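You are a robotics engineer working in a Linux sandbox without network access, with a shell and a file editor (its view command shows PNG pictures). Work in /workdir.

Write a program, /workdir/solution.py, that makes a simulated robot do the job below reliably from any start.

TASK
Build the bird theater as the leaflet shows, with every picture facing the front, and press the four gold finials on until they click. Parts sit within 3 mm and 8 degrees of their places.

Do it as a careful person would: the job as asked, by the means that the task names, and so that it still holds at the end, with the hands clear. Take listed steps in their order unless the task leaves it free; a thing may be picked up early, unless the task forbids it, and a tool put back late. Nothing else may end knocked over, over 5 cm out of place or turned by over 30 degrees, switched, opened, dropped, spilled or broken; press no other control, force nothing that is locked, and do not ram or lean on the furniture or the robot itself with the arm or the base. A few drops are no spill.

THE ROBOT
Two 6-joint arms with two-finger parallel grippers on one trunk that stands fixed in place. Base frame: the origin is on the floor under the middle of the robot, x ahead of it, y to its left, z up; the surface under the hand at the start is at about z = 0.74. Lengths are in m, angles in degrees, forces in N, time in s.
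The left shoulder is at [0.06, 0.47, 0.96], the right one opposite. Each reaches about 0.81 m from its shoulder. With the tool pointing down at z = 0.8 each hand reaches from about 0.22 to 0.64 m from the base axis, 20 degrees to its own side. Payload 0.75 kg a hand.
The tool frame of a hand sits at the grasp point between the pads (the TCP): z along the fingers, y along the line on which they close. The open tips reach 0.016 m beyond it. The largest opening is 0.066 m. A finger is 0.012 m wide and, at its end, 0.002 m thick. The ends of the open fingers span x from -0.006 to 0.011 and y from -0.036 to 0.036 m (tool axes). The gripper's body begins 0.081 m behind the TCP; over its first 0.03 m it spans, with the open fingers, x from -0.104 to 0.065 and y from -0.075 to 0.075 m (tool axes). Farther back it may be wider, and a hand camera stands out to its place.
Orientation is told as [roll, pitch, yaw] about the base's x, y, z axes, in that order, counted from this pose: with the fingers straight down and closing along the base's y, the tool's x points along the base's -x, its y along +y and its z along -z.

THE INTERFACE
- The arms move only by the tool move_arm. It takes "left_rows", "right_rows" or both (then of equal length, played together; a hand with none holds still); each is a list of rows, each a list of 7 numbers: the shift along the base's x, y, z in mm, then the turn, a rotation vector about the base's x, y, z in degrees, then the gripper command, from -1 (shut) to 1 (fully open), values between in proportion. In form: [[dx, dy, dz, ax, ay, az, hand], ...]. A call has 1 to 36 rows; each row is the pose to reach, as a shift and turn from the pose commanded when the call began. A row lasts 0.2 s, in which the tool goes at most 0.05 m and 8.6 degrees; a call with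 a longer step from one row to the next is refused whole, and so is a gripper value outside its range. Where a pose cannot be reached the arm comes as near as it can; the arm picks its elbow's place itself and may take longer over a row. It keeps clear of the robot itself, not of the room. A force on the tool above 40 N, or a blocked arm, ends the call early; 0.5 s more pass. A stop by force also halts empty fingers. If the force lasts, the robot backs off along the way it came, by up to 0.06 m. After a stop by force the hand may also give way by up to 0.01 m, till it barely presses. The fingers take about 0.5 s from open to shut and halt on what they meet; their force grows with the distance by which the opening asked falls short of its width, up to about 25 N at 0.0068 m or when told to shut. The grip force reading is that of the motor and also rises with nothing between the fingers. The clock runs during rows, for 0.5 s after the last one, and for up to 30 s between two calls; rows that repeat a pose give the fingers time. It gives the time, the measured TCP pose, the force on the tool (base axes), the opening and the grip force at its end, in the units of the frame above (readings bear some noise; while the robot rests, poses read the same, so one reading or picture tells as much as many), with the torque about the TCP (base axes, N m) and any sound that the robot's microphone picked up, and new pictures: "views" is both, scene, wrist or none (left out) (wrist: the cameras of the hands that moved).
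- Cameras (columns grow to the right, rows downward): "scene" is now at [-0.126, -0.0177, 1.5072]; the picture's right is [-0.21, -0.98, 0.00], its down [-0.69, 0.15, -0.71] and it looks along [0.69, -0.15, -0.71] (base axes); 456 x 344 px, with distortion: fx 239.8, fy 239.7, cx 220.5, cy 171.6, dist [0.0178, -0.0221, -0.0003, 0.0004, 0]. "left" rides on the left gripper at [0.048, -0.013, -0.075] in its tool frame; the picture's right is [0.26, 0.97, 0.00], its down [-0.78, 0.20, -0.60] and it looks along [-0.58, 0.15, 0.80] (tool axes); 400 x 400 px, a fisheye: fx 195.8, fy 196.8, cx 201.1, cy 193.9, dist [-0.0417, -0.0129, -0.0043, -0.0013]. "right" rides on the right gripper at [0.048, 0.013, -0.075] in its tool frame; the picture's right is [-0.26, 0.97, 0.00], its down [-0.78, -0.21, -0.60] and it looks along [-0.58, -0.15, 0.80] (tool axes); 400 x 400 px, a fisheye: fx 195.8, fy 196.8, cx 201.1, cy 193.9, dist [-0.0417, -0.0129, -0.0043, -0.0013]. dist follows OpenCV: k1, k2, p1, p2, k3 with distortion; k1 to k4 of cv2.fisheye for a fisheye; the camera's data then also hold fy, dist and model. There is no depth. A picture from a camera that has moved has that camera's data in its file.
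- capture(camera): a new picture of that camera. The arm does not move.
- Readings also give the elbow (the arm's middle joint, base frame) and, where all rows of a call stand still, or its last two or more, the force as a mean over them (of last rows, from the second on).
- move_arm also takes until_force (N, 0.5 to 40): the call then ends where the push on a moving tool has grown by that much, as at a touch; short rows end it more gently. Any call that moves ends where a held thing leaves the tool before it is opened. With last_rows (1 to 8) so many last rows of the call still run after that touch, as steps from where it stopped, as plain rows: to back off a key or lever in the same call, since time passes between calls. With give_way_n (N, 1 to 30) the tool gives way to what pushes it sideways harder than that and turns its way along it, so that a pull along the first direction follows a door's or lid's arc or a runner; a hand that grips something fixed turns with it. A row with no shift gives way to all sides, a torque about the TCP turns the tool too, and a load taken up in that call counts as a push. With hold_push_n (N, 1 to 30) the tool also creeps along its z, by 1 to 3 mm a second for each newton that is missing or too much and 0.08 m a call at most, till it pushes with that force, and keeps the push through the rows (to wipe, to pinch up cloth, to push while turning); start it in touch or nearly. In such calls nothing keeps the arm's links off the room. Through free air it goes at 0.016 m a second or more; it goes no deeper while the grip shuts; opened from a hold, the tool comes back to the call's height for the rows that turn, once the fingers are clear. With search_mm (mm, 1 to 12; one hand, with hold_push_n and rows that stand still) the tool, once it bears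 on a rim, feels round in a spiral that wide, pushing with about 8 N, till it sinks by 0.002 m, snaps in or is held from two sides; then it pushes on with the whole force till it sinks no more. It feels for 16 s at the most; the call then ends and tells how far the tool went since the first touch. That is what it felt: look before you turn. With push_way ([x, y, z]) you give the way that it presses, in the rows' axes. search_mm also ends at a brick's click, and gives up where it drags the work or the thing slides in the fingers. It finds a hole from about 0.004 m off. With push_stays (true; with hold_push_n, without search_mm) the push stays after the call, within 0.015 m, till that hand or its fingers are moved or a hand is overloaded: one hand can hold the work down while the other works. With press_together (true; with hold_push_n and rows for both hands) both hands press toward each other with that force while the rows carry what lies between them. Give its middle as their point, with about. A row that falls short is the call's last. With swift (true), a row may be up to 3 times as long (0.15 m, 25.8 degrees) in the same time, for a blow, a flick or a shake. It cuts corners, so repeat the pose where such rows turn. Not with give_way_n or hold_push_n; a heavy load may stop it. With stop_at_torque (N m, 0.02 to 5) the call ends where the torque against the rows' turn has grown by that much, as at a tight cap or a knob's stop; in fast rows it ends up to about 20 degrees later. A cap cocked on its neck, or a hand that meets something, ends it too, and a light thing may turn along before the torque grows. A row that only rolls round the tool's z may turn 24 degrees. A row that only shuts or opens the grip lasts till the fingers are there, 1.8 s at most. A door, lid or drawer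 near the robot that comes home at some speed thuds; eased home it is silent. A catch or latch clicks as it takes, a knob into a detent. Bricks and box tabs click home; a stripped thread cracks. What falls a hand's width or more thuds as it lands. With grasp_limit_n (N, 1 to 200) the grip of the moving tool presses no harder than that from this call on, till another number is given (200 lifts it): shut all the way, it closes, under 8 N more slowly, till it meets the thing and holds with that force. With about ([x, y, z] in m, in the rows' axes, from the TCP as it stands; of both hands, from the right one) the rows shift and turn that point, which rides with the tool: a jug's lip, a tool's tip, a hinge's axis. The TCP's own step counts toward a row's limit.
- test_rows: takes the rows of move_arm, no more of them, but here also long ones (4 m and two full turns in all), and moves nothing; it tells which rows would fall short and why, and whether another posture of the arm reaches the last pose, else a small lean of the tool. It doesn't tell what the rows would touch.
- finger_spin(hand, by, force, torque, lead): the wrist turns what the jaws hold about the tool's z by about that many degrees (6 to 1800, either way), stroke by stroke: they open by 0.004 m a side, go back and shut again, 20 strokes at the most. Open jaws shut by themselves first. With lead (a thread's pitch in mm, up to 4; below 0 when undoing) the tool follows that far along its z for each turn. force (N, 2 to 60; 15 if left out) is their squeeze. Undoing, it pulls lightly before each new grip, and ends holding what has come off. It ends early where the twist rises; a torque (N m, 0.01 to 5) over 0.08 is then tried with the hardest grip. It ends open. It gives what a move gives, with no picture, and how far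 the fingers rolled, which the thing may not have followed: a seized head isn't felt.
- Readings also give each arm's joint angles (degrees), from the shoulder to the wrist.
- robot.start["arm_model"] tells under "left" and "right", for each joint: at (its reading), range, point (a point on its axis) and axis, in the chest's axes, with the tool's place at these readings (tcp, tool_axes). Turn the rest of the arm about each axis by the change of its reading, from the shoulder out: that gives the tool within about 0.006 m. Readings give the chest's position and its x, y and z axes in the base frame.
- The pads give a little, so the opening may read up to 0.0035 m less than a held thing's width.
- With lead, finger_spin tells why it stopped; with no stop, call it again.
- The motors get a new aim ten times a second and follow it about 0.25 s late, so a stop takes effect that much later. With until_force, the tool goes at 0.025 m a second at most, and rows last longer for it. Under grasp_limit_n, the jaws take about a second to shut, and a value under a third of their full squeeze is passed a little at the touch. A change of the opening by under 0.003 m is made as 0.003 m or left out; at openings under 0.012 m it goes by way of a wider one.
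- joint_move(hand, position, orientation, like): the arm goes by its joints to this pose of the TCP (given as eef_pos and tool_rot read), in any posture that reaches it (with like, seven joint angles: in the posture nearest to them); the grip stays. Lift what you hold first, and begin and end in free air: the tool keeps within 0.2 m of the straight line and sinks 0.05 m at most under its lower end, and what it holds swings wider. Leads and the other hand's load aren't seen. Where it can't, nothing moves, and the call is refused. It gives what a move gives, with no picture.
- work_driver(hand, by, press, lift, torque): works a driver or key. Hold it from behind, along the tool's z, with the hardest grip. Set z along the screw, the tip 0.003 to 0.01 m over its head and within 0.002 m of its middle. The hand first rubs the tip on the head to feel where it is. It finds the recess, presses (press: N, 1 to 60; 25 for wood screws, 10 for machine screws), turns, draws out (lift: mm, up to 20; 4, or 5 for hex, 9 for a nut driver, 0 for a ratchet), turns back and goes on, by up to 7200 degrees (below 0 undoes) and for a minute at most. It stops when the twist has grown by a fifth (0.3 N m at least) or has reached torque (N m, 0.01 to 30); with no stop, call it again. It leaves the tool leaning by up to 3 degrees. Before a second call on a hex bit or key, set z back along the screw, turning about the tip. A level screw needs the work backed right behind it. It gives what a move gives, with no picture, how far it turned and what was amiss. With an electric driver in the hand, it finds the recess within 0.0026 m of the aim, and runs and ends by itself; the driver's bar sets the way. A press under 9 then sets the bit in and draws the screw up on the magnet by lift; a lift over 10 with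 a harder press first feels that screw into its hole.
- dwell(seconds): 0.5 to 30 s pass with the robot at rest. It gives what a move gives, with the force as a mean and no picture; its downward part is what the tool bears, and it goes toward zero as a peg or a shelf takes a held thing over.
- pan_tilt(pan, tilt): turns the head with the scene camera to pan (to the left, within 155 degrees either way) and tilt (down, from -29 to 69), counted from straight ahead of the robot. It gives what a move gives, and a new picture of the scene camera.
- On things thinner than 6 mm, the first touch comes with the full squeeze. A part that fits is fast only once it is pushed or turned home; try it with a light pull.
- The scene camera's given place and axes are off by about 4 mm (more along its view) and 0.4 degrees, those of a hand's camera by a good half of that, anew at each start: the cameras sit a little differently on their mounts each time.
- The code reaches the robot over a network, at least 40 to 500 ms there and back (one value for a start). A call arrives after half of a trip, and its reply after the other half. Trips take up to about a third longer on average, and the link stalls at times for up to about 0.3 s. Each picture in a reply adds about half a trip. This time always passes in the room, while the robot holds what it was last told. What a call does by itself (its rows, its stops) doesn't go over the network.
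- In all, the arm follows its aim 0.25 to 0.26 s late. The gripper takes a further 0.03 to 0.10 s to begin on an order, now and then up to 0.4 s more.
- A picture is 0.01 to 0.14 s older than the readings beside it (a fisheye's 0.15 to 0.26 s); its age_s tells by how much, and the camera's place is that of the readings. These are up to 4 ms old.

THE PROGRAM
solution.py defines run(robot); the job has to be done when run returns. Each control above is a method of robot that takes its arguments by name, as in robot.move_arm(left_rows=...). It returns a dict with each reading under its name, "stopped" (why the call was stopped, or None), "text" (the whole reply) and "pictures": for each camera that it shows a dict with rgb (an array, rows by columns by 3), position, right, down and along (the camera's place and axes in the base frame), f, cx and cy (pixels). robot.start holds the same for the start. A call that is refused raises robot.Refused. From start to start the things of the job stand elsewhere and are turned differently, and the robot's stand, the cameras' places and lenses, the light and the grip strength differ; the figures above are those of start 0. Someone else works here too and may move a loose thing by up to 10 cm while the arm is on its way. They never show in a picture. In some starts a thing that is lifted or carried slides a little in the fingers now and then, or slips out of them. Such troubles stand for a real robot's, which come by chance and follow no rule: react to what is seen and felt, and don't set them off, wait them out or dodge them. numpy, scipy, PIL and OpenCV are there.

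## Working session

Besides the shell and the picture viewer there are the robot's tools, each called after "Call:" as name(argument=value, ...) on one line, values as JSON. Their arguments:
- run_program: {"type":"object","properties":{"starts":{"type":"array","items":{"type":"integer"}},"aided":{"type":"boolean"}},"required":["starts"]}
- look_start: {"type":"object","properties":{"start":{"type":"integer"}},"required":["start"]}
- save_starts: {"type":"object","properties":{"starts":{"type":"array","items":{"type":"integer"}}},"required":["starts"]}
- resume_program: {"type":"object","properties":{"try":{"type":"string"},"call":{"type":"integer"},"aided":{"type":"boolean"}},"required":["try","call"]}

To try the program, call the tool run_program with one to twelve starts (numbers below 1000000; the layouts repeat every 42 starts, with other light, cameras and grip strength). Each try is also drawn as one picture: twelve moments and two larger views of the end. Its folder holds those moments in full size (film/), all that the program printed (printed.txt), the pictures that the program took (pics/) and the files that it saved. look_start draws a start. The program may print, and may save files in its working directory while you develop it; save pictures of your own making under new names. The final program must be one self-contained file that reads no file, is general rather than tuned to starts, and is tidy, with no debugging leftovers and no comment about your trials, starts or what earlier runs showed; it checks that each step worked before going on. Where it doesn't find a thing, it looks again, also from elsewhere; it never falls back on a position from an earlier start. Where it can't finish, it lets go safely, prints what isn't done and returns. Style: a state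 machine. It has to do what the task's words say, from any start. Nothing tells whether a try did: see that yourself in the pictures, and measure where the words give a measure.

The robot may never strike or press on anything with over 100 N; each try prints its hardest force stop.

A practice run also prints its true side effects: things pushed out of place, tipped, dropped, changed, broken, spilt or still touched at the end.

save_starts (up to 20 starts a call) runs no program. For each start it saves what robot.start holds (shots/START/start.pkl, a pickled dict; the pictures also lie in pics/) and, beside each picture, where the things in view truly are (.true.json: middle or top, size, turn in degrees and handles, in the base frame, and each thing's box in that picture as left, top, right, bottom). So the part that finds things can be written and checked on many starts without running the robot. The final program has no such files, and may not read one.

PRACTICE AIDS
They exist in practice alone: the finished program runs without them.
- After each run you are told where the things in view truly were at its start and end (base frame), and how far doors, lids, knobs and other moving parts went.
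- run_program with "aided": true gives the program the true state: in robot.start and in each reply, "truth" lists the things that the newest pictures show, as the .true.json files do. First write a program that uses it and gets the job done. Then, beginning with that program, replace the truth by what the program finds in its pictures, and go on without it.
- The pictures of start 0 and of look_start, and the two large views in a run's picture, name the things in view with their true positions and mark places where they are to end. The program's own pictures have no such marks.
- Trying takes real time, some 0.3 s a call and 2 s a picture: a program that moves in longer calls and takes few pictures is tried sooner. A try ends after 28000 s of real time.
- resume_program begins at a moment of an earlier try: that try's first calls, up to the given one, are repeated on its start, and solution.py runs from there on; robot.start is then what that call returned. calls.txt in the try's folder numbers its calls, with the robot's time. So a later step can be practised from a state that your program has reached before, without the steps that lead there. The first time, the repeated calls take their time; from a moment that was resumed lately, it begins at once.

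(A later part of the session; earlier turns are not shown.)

View /workdir/w/a.png

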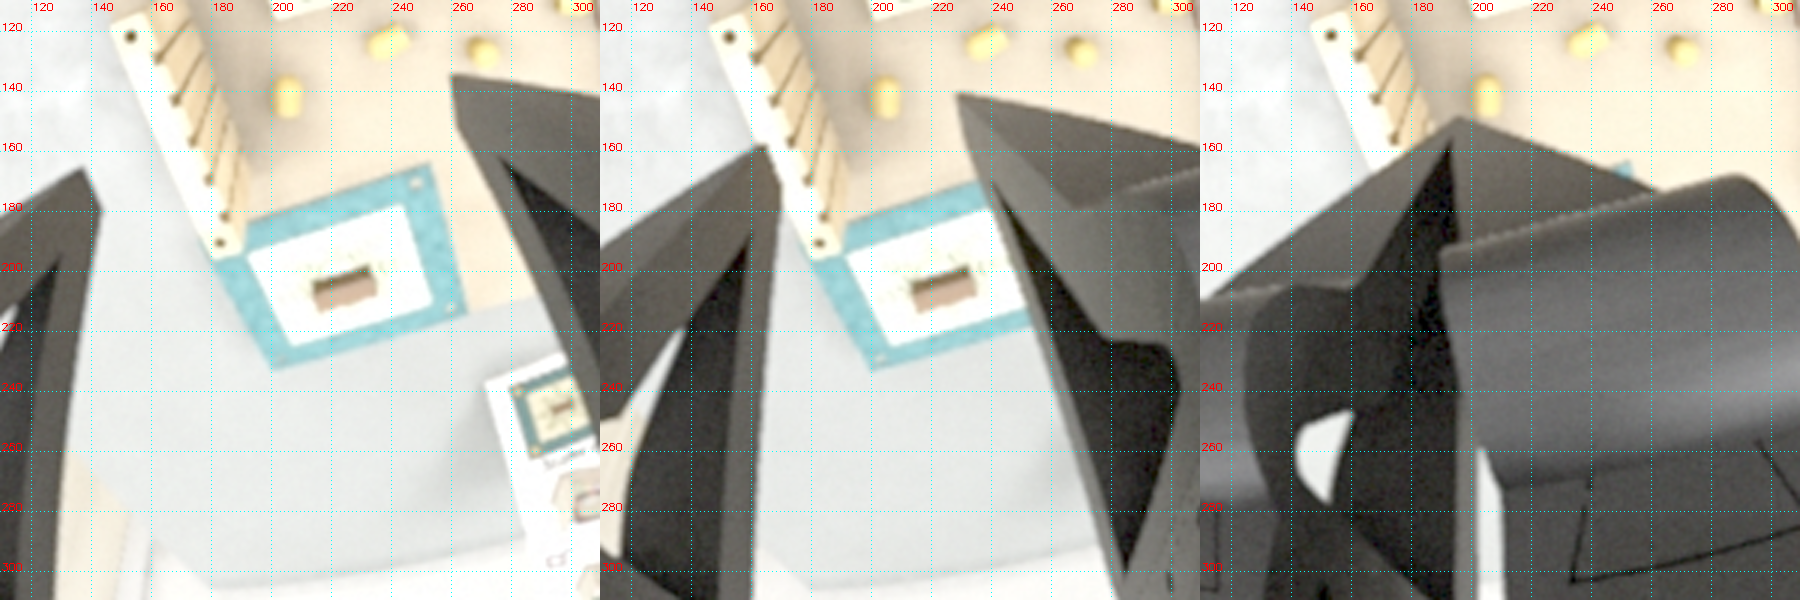

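```bash
cd /workdir && ls -la . dev && wc -l dev/*
```

```text
.:
total 40
drwxr-xr-x  8 agent agent 4096 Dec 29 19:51 .
drwxr-xr-x 22 root  root  4096 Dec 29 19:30 ..
drwxr-xr-x  2 agent agent 4096 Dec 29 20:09 dev
drwxr-xr-x  2 agent agent 4096 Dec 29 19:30 pics
drwxr-xr-x  9 agent agent 4096 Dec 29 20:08 runs
drwxr-xr-x 48 agent agent 4096 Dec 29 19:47 shots
-rw-r--r--  1 agent agent 4057 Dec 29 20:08 solution.py
drwxr-xr-x  3 agent agent 4096 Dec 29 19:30 start0
drwxr-xr-x  2 agent agent 4096 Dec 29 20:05 w

dev:
total 88
drwxr-xr-x 2 agent agent 4096 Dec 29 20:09 .
drwxr-xr-x 8 agent agent 4096 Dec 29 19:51 ..
-rw-r--r-- 1 agent agent  668 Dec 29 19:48 e1.py
-rw-r--r-- 1 agent agent 2008 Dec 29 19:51 e2.py
-rw-r--r-- 1 agent agent 1171 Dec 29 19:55 e3.py
-rw-r--r-- 1 agent agent  604 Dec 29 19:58 e4.py
-rw-r--r-- 1 agent agent  577 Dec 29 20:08 e5.py
-rw-r--r-- 1 agent agent 1676 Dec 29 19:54 kin.py
-rw-r--r-- 1 agent agent 2701 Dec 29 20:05 kit0.py
-rw-r--r-- 1 agent agent 3841 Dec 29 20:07 kit1.py
-rw-r--r-- 1 agent agent 1154 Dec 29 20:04 t1.py
-rw-r--r-- 1 agent agent 1803 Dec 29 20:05 t2.py
-rw-r--r-- 1 agent agent  542 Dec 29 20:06 t3.py
-rw-r--r-- 1 agent agent  543 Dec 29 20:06 t4.py
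-rw-r--r-- 1 agent agent 1998 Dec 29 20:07 t5.py
-rw-r--r-- 1 agent agent 1820 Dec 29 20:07 t6.py
-rw-r--r-- 1 agent agent  705 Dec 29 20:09 t7.py
-rw-r--r-- 1 agent agent 8917 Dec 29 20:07 vis.py
-rw-r--r-- 1 agent agent 2334 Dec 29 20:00 viz.py
-rw-r--r-- 1 agent agent 1804 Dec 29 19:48 xlib.py
   18 dev/e1.py
   45 dev/e2.py
   25 dev/e3.py
   17 dev/e4.py
   12 dev/e5.py
   32 dev/kin.py
   41 dev/kit0.py
   53 dev/kit1.py
   20 dev/t1.py
   31 dev/t2.py
   11 dev/t3.py
    6 dev/t4.py
   35 dev/t5.py
   34 dev/t6.py
   15 dev/t7.py
  158 dev/vis.py
   38 dev/viz.py
   33 dev/xlib.py
  624 total
```

```bash
cd /workdir/dev && cat xlib.py kin.py vis.py kit1.py viz.py
```

```text
import numpy as np, pickle, os, sys, time
from scipy.spatial.transform import Rotation as Rot
R0=np.diag([-1.,1.,-1.])
def rpy2R(r): return Rot.from_euler('xyz',r,degrees=True).as_matrix()@R0
def R2rpy(R): return Rot.from_matrix(R@R0.T).as_euler('xyz',degrees=True)
def rv(v): return Rot.from_rotvec(np.radians(v)).as_matrix()
def logR(R): return np.degrees(Rot.from_matrix(R).as_rotvec())
np.set_printoptions(precision=4,suppress=True,linewidth=200)
class X:
    def __init__(s,robot):
        s.r=robot; s.last=robot.start; s.log=[]
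        s.cmd={h:[np.array(s.last[h+'_eef_pos']),rpy2R(s.last[h+'_tool_rot'])] for h in ('left','right')}
        s.grip={h:1. for h in ('left','right')}
    def pose(s,h): return np.array(s.last[h+'_eef_pos']),rpy2R(s.last[h+'_tool_rot'])
    def rec(s,tag,r):
        s.log.append((tag,{k:v for k,v in r.items()},{h:(c[0].copy(),c[1].copy()) for h,c in s.cmd.items()}))
    def go(s,h,p,R=None,g=None,step=0.04,astep=8,hold=1,tag='',**kw):
        p0,Rc=s.cmd[h]
        if R is None: R=Rc
        if g is not None: s.grip[h]=g
        d=np.array(p)-p0; a=logR(R@Rc.T)
        n=int(max(1,np.ceil(np.linalg.norm(d)/step),np.ceil(np.linalg.norm(a)/astep)))
        rows=[list(d*1000*(i/n))+list(a*i/n)+[s.grip[h]] for i in range(1,n+1)]
        rows+= [rows[-1]]*hold
        r=s.r.move_arm(**{h+'_rows':[[float(x) for x in q] for q in rows]},**kw)
        s.last=r; s.cmd[h]=[np.array(p,float),R]
        pp,RR=s.pose(h)
        print(tag,h,'t',r['t'],'cmd',np.array(p),'err mm',(pp-p)*1000,'rot',logR(RR@R.T).round(2),'F',r[h+'_ft_force'],'op',r[h+'_opening'],r['stopped'] or '')
        s.rec(tag,r)
        return r
    def cap(s,c,tag=''):
        r=s.r.capture(camera=c); s.rec(tag,r); return r
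    def save(s,name='log.pkl'): pickle.dump(s.log,open(name,'wb'))
import numpy as np
from scipy.spatial.transform import Rotation as Rot
T0=np.array([[0,0,1.],[0,1,0],[-1,0,0]])
UP=np.array([0.0595,0,0.3]);FORE=0.3;TOOL=0.1997
SH={'left':np.array([0.06,0.47,0.96]),'right':np.array([0.06,-0.47,0.96])}
def Rx(a): c,s=np.cos(a),np.sin(a); return np.array([[1,0,0],[0,c,-s],[0,s,c]])
def Ry(a): c,s=np.cos(a),np.sin(a); return np.array([[c,0,s],[0,1,0],[-s,0,c]])
def Rz(a): c,s=np.cos(a),np.sin(a); return np.array([[c,-s,0],[s,c,0],[0,0,1]])
def qread(r,h):
    q=np.radians(np.array(r[h+'_joint angles'])[[0,1,3,4,5,6]])
    return q*([-1,1,1,-1,1,-1] if h=='left' else 1)
def fk(h,q,jac=False):
    A=Rz(q[0]);B=A@Ry(q[1]);e=SH[h]+B@UP;C=B@Ry(q[2]-np.pi/2);w=e+C[:,0]*FORE
    D=C@Rx(q[3]);E=D@Ry(q[4]);p=w+E[:,0]*TOOL;R=E@Rx(q[5])@T0
    if not jac: return p,R
    ax=np.array([A[:,2],A[:,1],A[:,1],C[:,0],D[:,1],E[:,0]]);pt=np.array([SH[h],SH[h],e,w,w,w])
    return p,R,np.vstack([np.cross(ax,p-pt).T,ax.T])
def ik(h,p,R,near=None):
    G=R@T0.T; w=p-G[:,0]*TOOL-SH[h]; r=np.hypot(w[0],w[1]); L=np.hypot(r,w[2]); U=np.linalg.norm(UP)
    c=(L*L-U*U-FORE**2)/(2*U*FORE)
    if abs(c)>1: return None
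    bend=np.arccos(c); off=np.arctan2(UP[0],UP[2])
    q=np.zeros(6);q[0]=np.arctan2(w[1],w[0]);q[2]=bend+off
    q[1]=np.arctan2(r,w[2])-np.arctan2(FORE*np.sin(bend),U+FORE*np.cos(bend))-off
    M=(Rz(q[0])@Ry(q[1]+q[2]-np.pi/2)).T@G
    best=None
    for s in (1,-1):
        q[4]=s*np.arccos(np.clip(M[0,0],-1,1));q[3]=np.arctan2(s*M[1,0],-s*M[2,0]);q[5]=np.arctan2(s*M[0,1],s*M[0,2])
        if near is None: return q.copy()
        d=np.abs(q-near)[3:].sum()
        if best is None or d<best[0]: best=(d,q.copy())
    return best[1]
import numpy as np, cv2
from scipy.spatial import ConvexHull
from scipy.spatial.transform import Rotation as Rot

def pose(R=None,p=(0,0,0)):
    T=np.eye(4); T[:3,3]=p
    if R is not None: T[:3,:3]=R
    return T
def inv(T): return pose(T[:3,:3].T,-T[:3,:3].T@T[:3,3])
def apply(T,X): return np.asarray(X)@T[:3,:3].T+T[:3,3]
def expT(v): return pose(Rot.from_rotvec(v[3:]).as_matrix(),v[:3])
def logT(T): return np.r_[T[:3,3],Rot.from_matrix(T[:3,:3]).as_rotvec()]

class Lens:
    TILE=8
    def __init__(s,pic):
        s.f=np.array([pic['f'],pic['fy']]); s.c=np.array([pic['cx'],pic['cy']]); s.k=np.array(pic['dist'],float)
        s.fish=pic['model']=='fisheye'; s.h,s.w=pic['rgb'].shape[:2]; s.grids={}
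    def project(s,X):
        k=s.k
        if s.fish:
            r=np.hypot(X[...,0],X[...,1]); t=np.arctan2(r,X[...,2]); u=t*t
            g=t*(1+u*(k[0]+u*(k[1]+u*(k[2]+u*k[3]))))/np.maximum(r,1e-12)
            return s.c+s.f*X[...,:2]*g[...,None]
        a=X[...,:2]/X[...,2:]; u=(a*a).sum(-1,keepdims=True)
        return s.c+s.f*(a*(1+u*(k[0]+u*(k[1]+u*k[4]))+2*(a@k[[3,2]])[...,None])+u*k[[3,2]])
    def rays(s,uv):
        a=(np.asarray(uv,float)-s.c)/s.f; k=s.k
        if s.fish:
            r=np.maximum(np.linalg.norm(a,axis=-1,keepdims=True),1e-9); t=np.minimum(r,1.1)
            for _ in range(8):
                u=t*t; t=np.minimum(r,1.1)/(1+u*(k[0]+u*(k[1]+u*(k[2]+u*k[3]))))
            return np.concatenate([a/r*np.sin(t),np.cos(t)],-1)
        b=a
        for _ in range(8):
            d=np.concatenate([b,np.ones_like(b[...,:1])],-1); b=b+a-(s.project(d)-s.c)/s.f
        return d/np.linalg.norm(d,axis=-1,keepdims=True)
    def grid(s,over):
        if over not in s.grids:
            n=s.TILE*over; H,W=s.h//s.TILE,s.w//s.TILE
            u,v=np.meshgrid((np.arange(W*n)+.5)/over-.5,(np.arange(H*n)+.5)/over-.5)
            D=s.rays(np.stack([u,v],-1)).reshape(H,n,W,n,3).transpose(4,0,2,1,3).reshape(3,H*W,n*n)
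            mid=D.mean(2); mid/=np.linalg.norm(mid,axis=0)
            s.grids[over]=D.astype(np.float32),mid.astype(np.float32)
        return s.grids[over]
    def untile(s,a,over):
        n=s.TILE*over; H,W=s.h//s.TILE,s.w//s.TILE
        return a.reshape(H,W,n,n).transpose(0,2,1,3).reshape(H*n,W*n)

class Solid:
    def __init__(s,pts,colour,faces=(),keep=None):
        pts=np.asarray(pts,float)/1000; hull=ConvexHull(pts)
        eq=hull.equations[np.unique(hull.equations.round(6)+0.,axis=0,return_index=True)[1]]
        s.raw=pts; s.pts=pts[hull.vertices]; s.n=eq[:,:3]; s.d=-eq[:,3]; s.keep=keep
        s.mid=s.pts.mean(0); s.rad=np.linalg.norm(s.pts-s.mid,axis=1).max()
        s.colour=np.tile(np.array(colour,float),(len(eq),1))
        for n,c in faces: s.colour[s.n@n>0.9]=c
def box(x,y,z,colour,**kw): return Solid([(a,b,c) for a in x for b in y for c in z],colour,**kw)
def lathe(x,y,profile,colour,n=12,**kw):
    a=np.arange(n)*2*np.pi/n; g=2/(1+np.cos(np.pi/n))
    return Solid([(x+g*r*np.cos(t),y+g*r*np.sin(t),z) for r,z in profile for t in a],colour,**kw)

def cast(D,n,room):
    """entry distance, entry face and hit mask of rays D (3,N) for planes n.x<=room about the origin"""
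    front=room<0
    if not front.any(): return None
    k=(n/room[:,None]).astype(np.float32)@D
    kin=k[front]; lo=kin.min(0); hi=k[~front].max(0) if not front.all() else 0
    return lo,kin,(lo>0)&(lo>hi)

def render(lens,Tc,bodies,over=1):
    """bodies: list of (solids, pose). Returns colour, inverse depth and body index per (sub)pixel"""
    D,mid=lens.grid(over); near=np.zeros(D.shape[1:],np.float32); face=np.zeros(D.shape[1:],np.int32)
    colours=[np.zeros((1,3))]; owner=[-1]; back=inv(Tc); spread=0.8*lens.TILE/lens.f[0]*1.15
    for b,(solids,T) in enumerate(bodies):
        M=back@T; R,p=M[:3,:3],M[:3,3]; eye=-R.T@p
        for s in solids:
            room=s.d-s.n@eye; n=s.n@R.T; far=np.linalg.norm(s.mid-eye)+s.rad
            c=cast(mid,n,room+spread*far)
            tiles=np.arange(mid.shape[1]) if c is None else np.flatnonzero(c[2])
            if not len(tiles): continue
            d=D[:,tiles].reshape(3,-1); c=cast(d,n,room)
            if c is None: continue
            lo,kin,hit=c; per=D.shape[2]
            i=np.flatnonzero(hit&(lo>near[tiles].ravel()))
            if s.keep is not None and len(i): i=i[s.keep((d[:,i]/lo[i]).T@R*1000+eye*1000)]
            if not len(i): continue
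            at=tiles[i//per],i%per
            near[at]=lo[i]; face[at]=len(owner)+(kin[:,i].argmin(0) if len(kin)>1 else 0)
            up=(s.n@T[2,:3])[room<0]
            colours.append(s.colour[room<0]*(0.72+0.28*up[:,None])); owner+=[b]*len(up)
    face=lens.untile(face,over); rgb=np.vstack(colours).astype(np.float32)[face]
    if over>1: rgb=cv2.resize(rgb,(lens.w,lens.h),interpolation=cv2.INTER_AREA)
    return rgb,lens.untile(near,over)[over//2::over,over//2::over],np.array(owner)[face[over//2::over,over//2::over]]
def cam_pose(p):
    u,_,vt=np.linalg.svd(np.stack([p['right'],p['down'],p['along']],1)); return pose(u@vt,p['position'])

MIX=np.array([[1/3,1/3,1/3],[0.9,-0.9,0],[0.45,0.45,-0.9]],np.float32)
def sample(im,uv,mode=cv2.INTER_LINEAR):
    m=uv.reshape(len(uv),-1,2).astype(np.float32)
    return cv2.remap(im,m[...,0],m[...,1],mode,borderMode=cv2.BORDER_REPLICATE).reshape(uv.shape[:-1]+im.shape[2:])

class Edges:
    """Edge points of a rendering, each with a curve of how well the picture matches along its normal."""
    def __init__(s,lens,rgb,valid,drawn,search,blur=0.6,gap=3):
        model,near,owner=drawn
        ok=valid&(owner>=0)
        gain=np.median(rgb[ok][::7]/np.maximum(model[ok][::7],8),axis=0) if ok.sum()>200 else np.ones(3)
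        s.gain=gain
        A=cv2.GaussianBlur(model@MIX.T,(0,0),np.hypot(blur,1.0))
        B=cv2.GaussianBlur((rgb/gain).astype(np.float32)@MIX.T,(0,0),blur)
        gx,gy=cv2.Sobel(A,-1,1,0)/8,cv2.Sobel(A,-1,0,1)/8
        xx,yy,xy=[cv2.GaussianBlur(t.sum(2),(0,0),0.8) for t in (gx*gx,gy*gy,gx*gy)]
        mag=np.sqrt((gx*gx+gy*gy).sum(2)); straight=np.hypot(xx-yy,2*xy)/(xx+yy+1e-6)
        good=cv2.erode(valid.astype(np.uint8),np.ones((5,5),np.uint8))>0
        v,u=np.nonzero((mag>3.5)&(straight>0.75)&good)
        a=0.5*np.arctan2(2*xy[v,u],(xx-yy)[v,u]); n=np.stack([np.cos(a),np.sin(a)],1); uv=np.stack([u,v],1).astype(float)
        s.n=n[:0]
        if not len(uv): return
        m=sample(mag,uv[:,None]+np.array([-1,0,1])[:,None]*n[:,None])
        k=np.flatnonzero((m[:,1]>=m[:,0])&(m[:,1]>m[:,2]))
        k=k[np.unique((v[k]//gap)*1000+u[k]//gap,return_index=True)[1]]
        uv,n,m=uv[k],n[k],m[k]
        if not len(uv): return
        uv=uv+n*(0.5*(m[:,0]-m[:,2])/np.minimum(m[:,0]-2*m[:,1]+m[:,2],-1e-6))[:,None]
        sides=uv[:,None]+np.array([-1.,1.])[:,None]*n[:,None]
        w=sample(near,sides,cv2.INTER_NEAREST); side=w.argmax(1); i=np.arange(len(uv))
        s.body=sample(owner.astype(np.float32),sides,cv2.INTER_NEAREST)[i,side].astype(int)
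        s.X=lens.rays(uv)/np.maximum(w[i,side],0.3)[:,None]; s.uv=uv; s.n=n
        half=max(3,int(round(2.2*np.hypot(blur,1.0)))); t=n@[[0,1],[-1,0]]
        def slope(im,reach):
            at=uv[:,None,None]+np.arange(-reach-.5,reach+1)[:,None,None]*n[:,None,None]+np.array([-1.2,0,1.2])[:,None]*t[:,None,None]
            return np.diff(sample(im,at).mean(2),axis=1)
        a=slope(A,half)*np.hanning(2*half+5)[2:-2,None]**0.5; b=slope(B,half+search)
        b=np.lib.stride_tricks.sliding_window_view(b,2*half+1,axis=1)*np.hanning(2*half+5)[2:-2]**0.5
        ab=np.einsum('ntc,ndct->nd',a,b); aa=(a*a).sum((1,2))[:,None]; bb=(b*b).sum((2,3))
        ncc=ab/np.sqrt(aa*(bb+6)); ratio=np.sqrt((bb+6)/aa)
        like=np.clip(ncc,0,1)**4*(2*ratio/(1+ratio*ratio))
        seen=sample(good.astype(np.float32),uv[:,None]+np.arange(-search,search+1)[:,None]*n[:,None])>0.9
        c=ab/np.sqrt(np.sqrt(bb+6)); l,c0,r=c[:,:-2],c[:,1:-1],c[:,2:]
        peak=(c0>=l)&(c0>r)&seen[:,1:-1]
        s.shift=np.arange(1-search,search)+np.clip(0.5*(l-r)/np.minimum(l-2*c0+r,-1e-6),-.5,.5)
        s.like=like[:,1:-1]*peak
        s.power=np.minimum(np.sqrt(aa[:,0])/25,1)
    def choose(s,expected,spread):
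        w=s.like*np.exp(-0.5*((s.shift-expected[:,None])/spread)**2)
        k=w.argmax(1); i=np.arange(len(k))
        return s.shift[i,k]-expected,w[i,k]/(w.sum(1)+0.15)
def valid_mask(lens,rgb):
    dark=(cv2.GaussianBlur(rgb.max(2),(0,0),1)<52)&(np.ptp(cv2.GaussianBlur(rgb,(0,0),1.5),axis=2)<14)
    dark=cv2.morphologyEx(dark.astype(np.uint8),cv2.MORPH_OPEN,np.ones((5,5),np.uint8))
    n,lab,st,_=cv2.connectedComponentsWithStats(dark)
    big=np.isin(lab,np.flatnonzero(st[:,4]>1500)[1:] if st[0,4]>1500 else [])
    return cv2.dilate(big.astype(np.uint8),np.ones((5,5),np.uint8))==0
def jac(lens,X,n):
    """d(pixel along n)/dX for camera-frame points"""
    e=1e-5; u0=lens.project(X)
    return np.stack([((lens.project(X+e*a)-u0)*n).sum(1)/e for a in np.eye(3)],1)
from vis import *
TAN=(190,165,128);PINE=(245,208,145);WALNUT=(165,118,92);BLACK=(30,18,12)
G0=dict(bx=150,by=370,tz=740,rx=12.5,ry=85,rz=766,rcx=-110,rcy=-195,sx=9.7,sy=30,sz=767,sbx=12.5,sbz=754,gap=1,bt=6,blx=30,bly=30,bz=758,
 fx=68,fy=82,fz=765,px=55,py=66,pr=3,pz=865,slx=2.1,sly=8.5,dot=13.5,dr=3.7,s1x=10.5,s1y=-12,s2x=-10.5,s2y=26,s3x=-31.5,s3y=-30,
 wl=63,wo=7.1,wi=8.9,wg=3.9,wh=86,wp=21,wgw=1.6,wf=3.65,whx=55,whr=3.6,cw=62,ch=85,ct=1,
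 ox=66,oy=80,oz=3,oix=44,oiy=56,hx=8,hy=22,hz=22,ohx=55,ohy=66,ohr=3.6)
class D(dict): __getattr__=dict.__getitem__
STANDS=[(95,165),(35,300),(-10,165),(-90,300),(-115,165)]
def board(g):
    S=[box((-g.bx,g.bx),(-g.by,g.by),(g.tz,750),(140,110,70),faces=[((0,0,1),TAN)])]
    S.append(box((g.rcx-g.rx,g.rcx+g.rx),(g.rcy-g.ry,g.rcy+g.ry),(750,g.rz),(170,135,75),faces=[((0,0,1),(250,215,155))]))
    for x,y in STANDS:
        S.append(box((x-g.sx,x+g.sx),(y-g.sy,y+g.sy),(750,g.sz),(150,120,65),faces=[((0,0,1),(235,205,155))]))
        S.append(box((x-g.sbx,x+g.sbx),(y-g.sy,y+g.sy),(750,g.sbz),(150,120,65),faces=[((0,0,1),(200,175,130))]))
    X,Y=68+g.gap,82+g.gap
    for a in (-1,1):
        for b in (-1,1):
            S+=[box(x,y,(750,g.bz),(90,55,40),faces=[((0,0,1),(140,105,88))]) for x,y in [((a*X,a*(X+g.bt)),(b*(Y+g.bt-g.bly),b*Y)),((a*(X+g.bt-g.blx),a*(X+g.bt)),(b*Y,b*(Y+g.bt)))]]
    return S
def floor(g):
    S=[box((-g.fx,g.fx),(-g.fy,g.fy),(750,g.fz),(90,55,40),faces=[((0,0,1),WALNUT)])]
    for a in (-1,1):
        for b in (-1,1): S.append(lathe(a*g.px,b*g.py,[(g.pr,g.fz),(g.pr,g.pz-4),(1,g.pz)],(235,190,120)))
    for x,y,c in [(g.s1x,g.s1y,(255,150,75)),(g.s2x,g.s2y,(180,135,225)),(g.s3x,g.s3y,(135,185,90))]:
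        S.append(box((x-g.slx,x+g.slx),(y-g.sly,y+g.sly),(g.fz-1,g.fz+.02),BLACK))
        for d in (-g.dot,g.dot): S.append(lathe(x,y+d,[(g.dr,g.fz-1),(g.dr,g.fz+.05)],c))
    return S
def wall(g):
    c=dict(colour=(205,165,100),faces=[((0,0,1),(255,222,165))])
    S=[box((-g.wl,g.wl),(-g.wo,g.wg),(0,g.wh),**c)]
    gr=np.arange(-2,3)*g.wp
    for i in range(6):
        lo=lambda w:-g.wl if i==0 else gr[i-1]+w
        hi=lambda w:g.wl if i==5 else gr[i]-w
        S.append(Solid([(f(w),y,z) for f in (lo,hi) for y in (g.wg,g.wi) for w,z in [(g.wgw,0),(g.wgw,g.wh-7),(g.wf,g.wh)]],**c))
    for x in gr: S.append(box((x-g.wgw,x+g.wgw),(g.wg,g.wi-1),(0,g.wh-7),(50,32,12)))
    for x in (-g.whx,g.whx): S.append(lathe(x,0,[(g.whr,g.wh-1),(g.whr,g.wh+.02)],(60,42,18)))
    return S
CARDS={'sky':((165,200,245),None),'green':((70,125,60),(34,23)),'yellow':((185,150,35),(40,26)),'brown':((115,65,35),(46.5,27.5)),'red':((125,25,32),(49.5,31))}
def card(g,name):
    c,w=CARDS[name]
    keep=None if w is None else (lambda X:(abs(X[:,1])/w[0])**2.6+(abs(X[:,2]-43)/w[1])**2.6>1)
    return [box((-g.ct,g.ct),(-g.cw,g.cw),(0,g.ch),c,faces=[((1,0,0),(200,188,165)),((0,0,1),np.minimum(np.array(c)*1.3+20,255))],keep=keep)]
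def roof(g):
    return [box((-g.ox,g.ox),(-g.oy,g.oy),(0,g.oz),(30,60,65),faces=[((0,0,1),(60,125,135))]),box((-g.oix,g.oix),(-g.oiy,g.oiy),(1,g.oz+.02),(250,245,215)),box((-g.hx,g.hx),(-g.hy,g.hy),(g.oz,g.hz),(110,70,45),faces=[((0,0,1),(150,105,80))])]+[lathe(a*g.ohx,b*g.ohy,[(g.ohr,1),(g.ohr,g.oz+.02)],(100,85,65)) for a in(-1,1) for b in (-1,1)]
def table(): return [box((-230,500),(-700,900),(720,735),(165,170,168))]
def scene(F,G):
    g=D(G)
    def at(x,y,z,yaw=0): return pose(Rot.from_euler('z',yaw,degrees=True).as_matrix(),F+np.array([x,y,z])/1000)
    B={'table':(table(),at(0,0,0)),'board':(board(g),at(0,0,0)),'floor':(floor(g),at(0,0,0)),'wallR':(wall(g),at(-70,-335,750)),'wallL':(wall(g),at(122,300,750,90)),'roof':(roof(g),at(65,-200,750))}
    for n,(x,y) in zip(CARDS,STANDS): B[n]=(card(g,n),at(x,y,754))
    B['red']=(B['red'][0],B['red'][1]@expT(np.array([0,0,0,0,-np.radians(1.6),0])))
    return B
import numpy as np, cv2, pickle
def proj_cam(p,Xc):
    x,y,z=Xc[...,0],Xc[...,1],Xc[...,2]
    k=p['dist']
    if p['model']=='fisheye':
        r=np.hypot(x,y); th=np.arctan2(r,z); t2=th*th
        d=th*(1+t2*(k[0]+t2*(k[1]+t2*(k[2]+t2*k[3]))))/np.maximum(r,1e-12)
        return np.stack([p['cx']+p['f']*x*d,p['cy']+p['fy']*y*d],-1)
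    a,b=x/z,y/z; r2=a*a+b*b; g=1+r2*(k[0]+r2*(k[1]+r2*k[4]))
    return np.stack([p['cx']+p['f']*(a*g+2*k[2]*a*b+k[3]*(r2+2*a*a)),p['cy']+p['fy']*(b*g+k[2]*(r2+2*b*b)+2*k[3]*a*b)],-1)
def camR(p): 
    R=np.stack([p['right'],p['down'],p['along']],1); u,_,vt=np.linalg.svd(R); return u@vt
def proj(p,X): return proj_cam(p,(X-p['position'])@camR(p))
def virt(p,look,up,f,w,h):
    z=np.array(look,float);z/=np.linalg.norm(z); x=np.cross(z,up);x/=np.linalg.norm(x); y=np.cross(z,x)
    u,v=np.meshgrid(np.arange(w)-w/2,np.arange(h)-h/2)
    D=u[...,None]*x+v[...,None]*y+f*z
    m=proj_cam(p,D@camR(p)).astype(np.float32)
    return cv2.remap(p['rgb'][...,::-1],m[...,0],m[...,1],cv2.INTER_LANCZOS4)
def pics(path):
    return [(t,c,p,r) for t,r,cm in pickle.load(open(path,'rb')) for c,p in r.get('pictures',{}).items()]
def grid(ims,n):
    h=max(i.shape[0] for i in ims);w=max(i.shape[1] for i in ims)
    ims=[cv2.copyMakeBorder(i,0,h-i.shape[0],0,w-i.shape[1],cv2.BORDER_CONSTANT) for i in ims]
    while len(ims)%n: ims.append(np.zeros_like(ims[0]))
    return np.vstack([np.hstack(ims[i:i+n]) for i in range(0,len(ims),n)])
def plot(series,w=900,h=160,title='',x=None,dots=False):
    im=np.full((h,w,3),255,np.uint8); S=[np.asarray(s,float) for s in series]
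    lo=min(np.nanmin(s) for s in S);hi=max(np.nanmax(s) for s in S)+1e-9
    for s,c in zip(S,[(200,0,0),(0,0,220),(0,150,0),(0,0,0),(200,0,200),(0,160,200)]):
        xs=np.arange(len(s)) if x is None else np.asarray(x,float)
        pts=np.stack([60+(xs-xs.min())/(np.ptp(xs)+1e-9)*(w-70),h-8-(s-lo)/(hi-lo)*(h-16)],1)
        pts=pts[np.isfinite(pts).all(1)]
        if dots:
            for p in pts: cv2.circle(im,(int(p[0]),int(p[1])),2,c,-1)
        else: cv2.polylines(im,[(pts*16).astype(np.int32)],False,c,1,cv2.LINE_AA,4)
    cv2.putText(im,'%.2f'%hi,(2,14),0,.45,(0,0,0));cv2.putText(im,'%.2f'%lo,(2,h-4),0,.45,(0,0,0));cv2.putText(im,title,(2,h//2),0,.45,(0,0,0))
    cv2.line(im,(0,h-1),(w,h-1),(128,128,128)); return im
```

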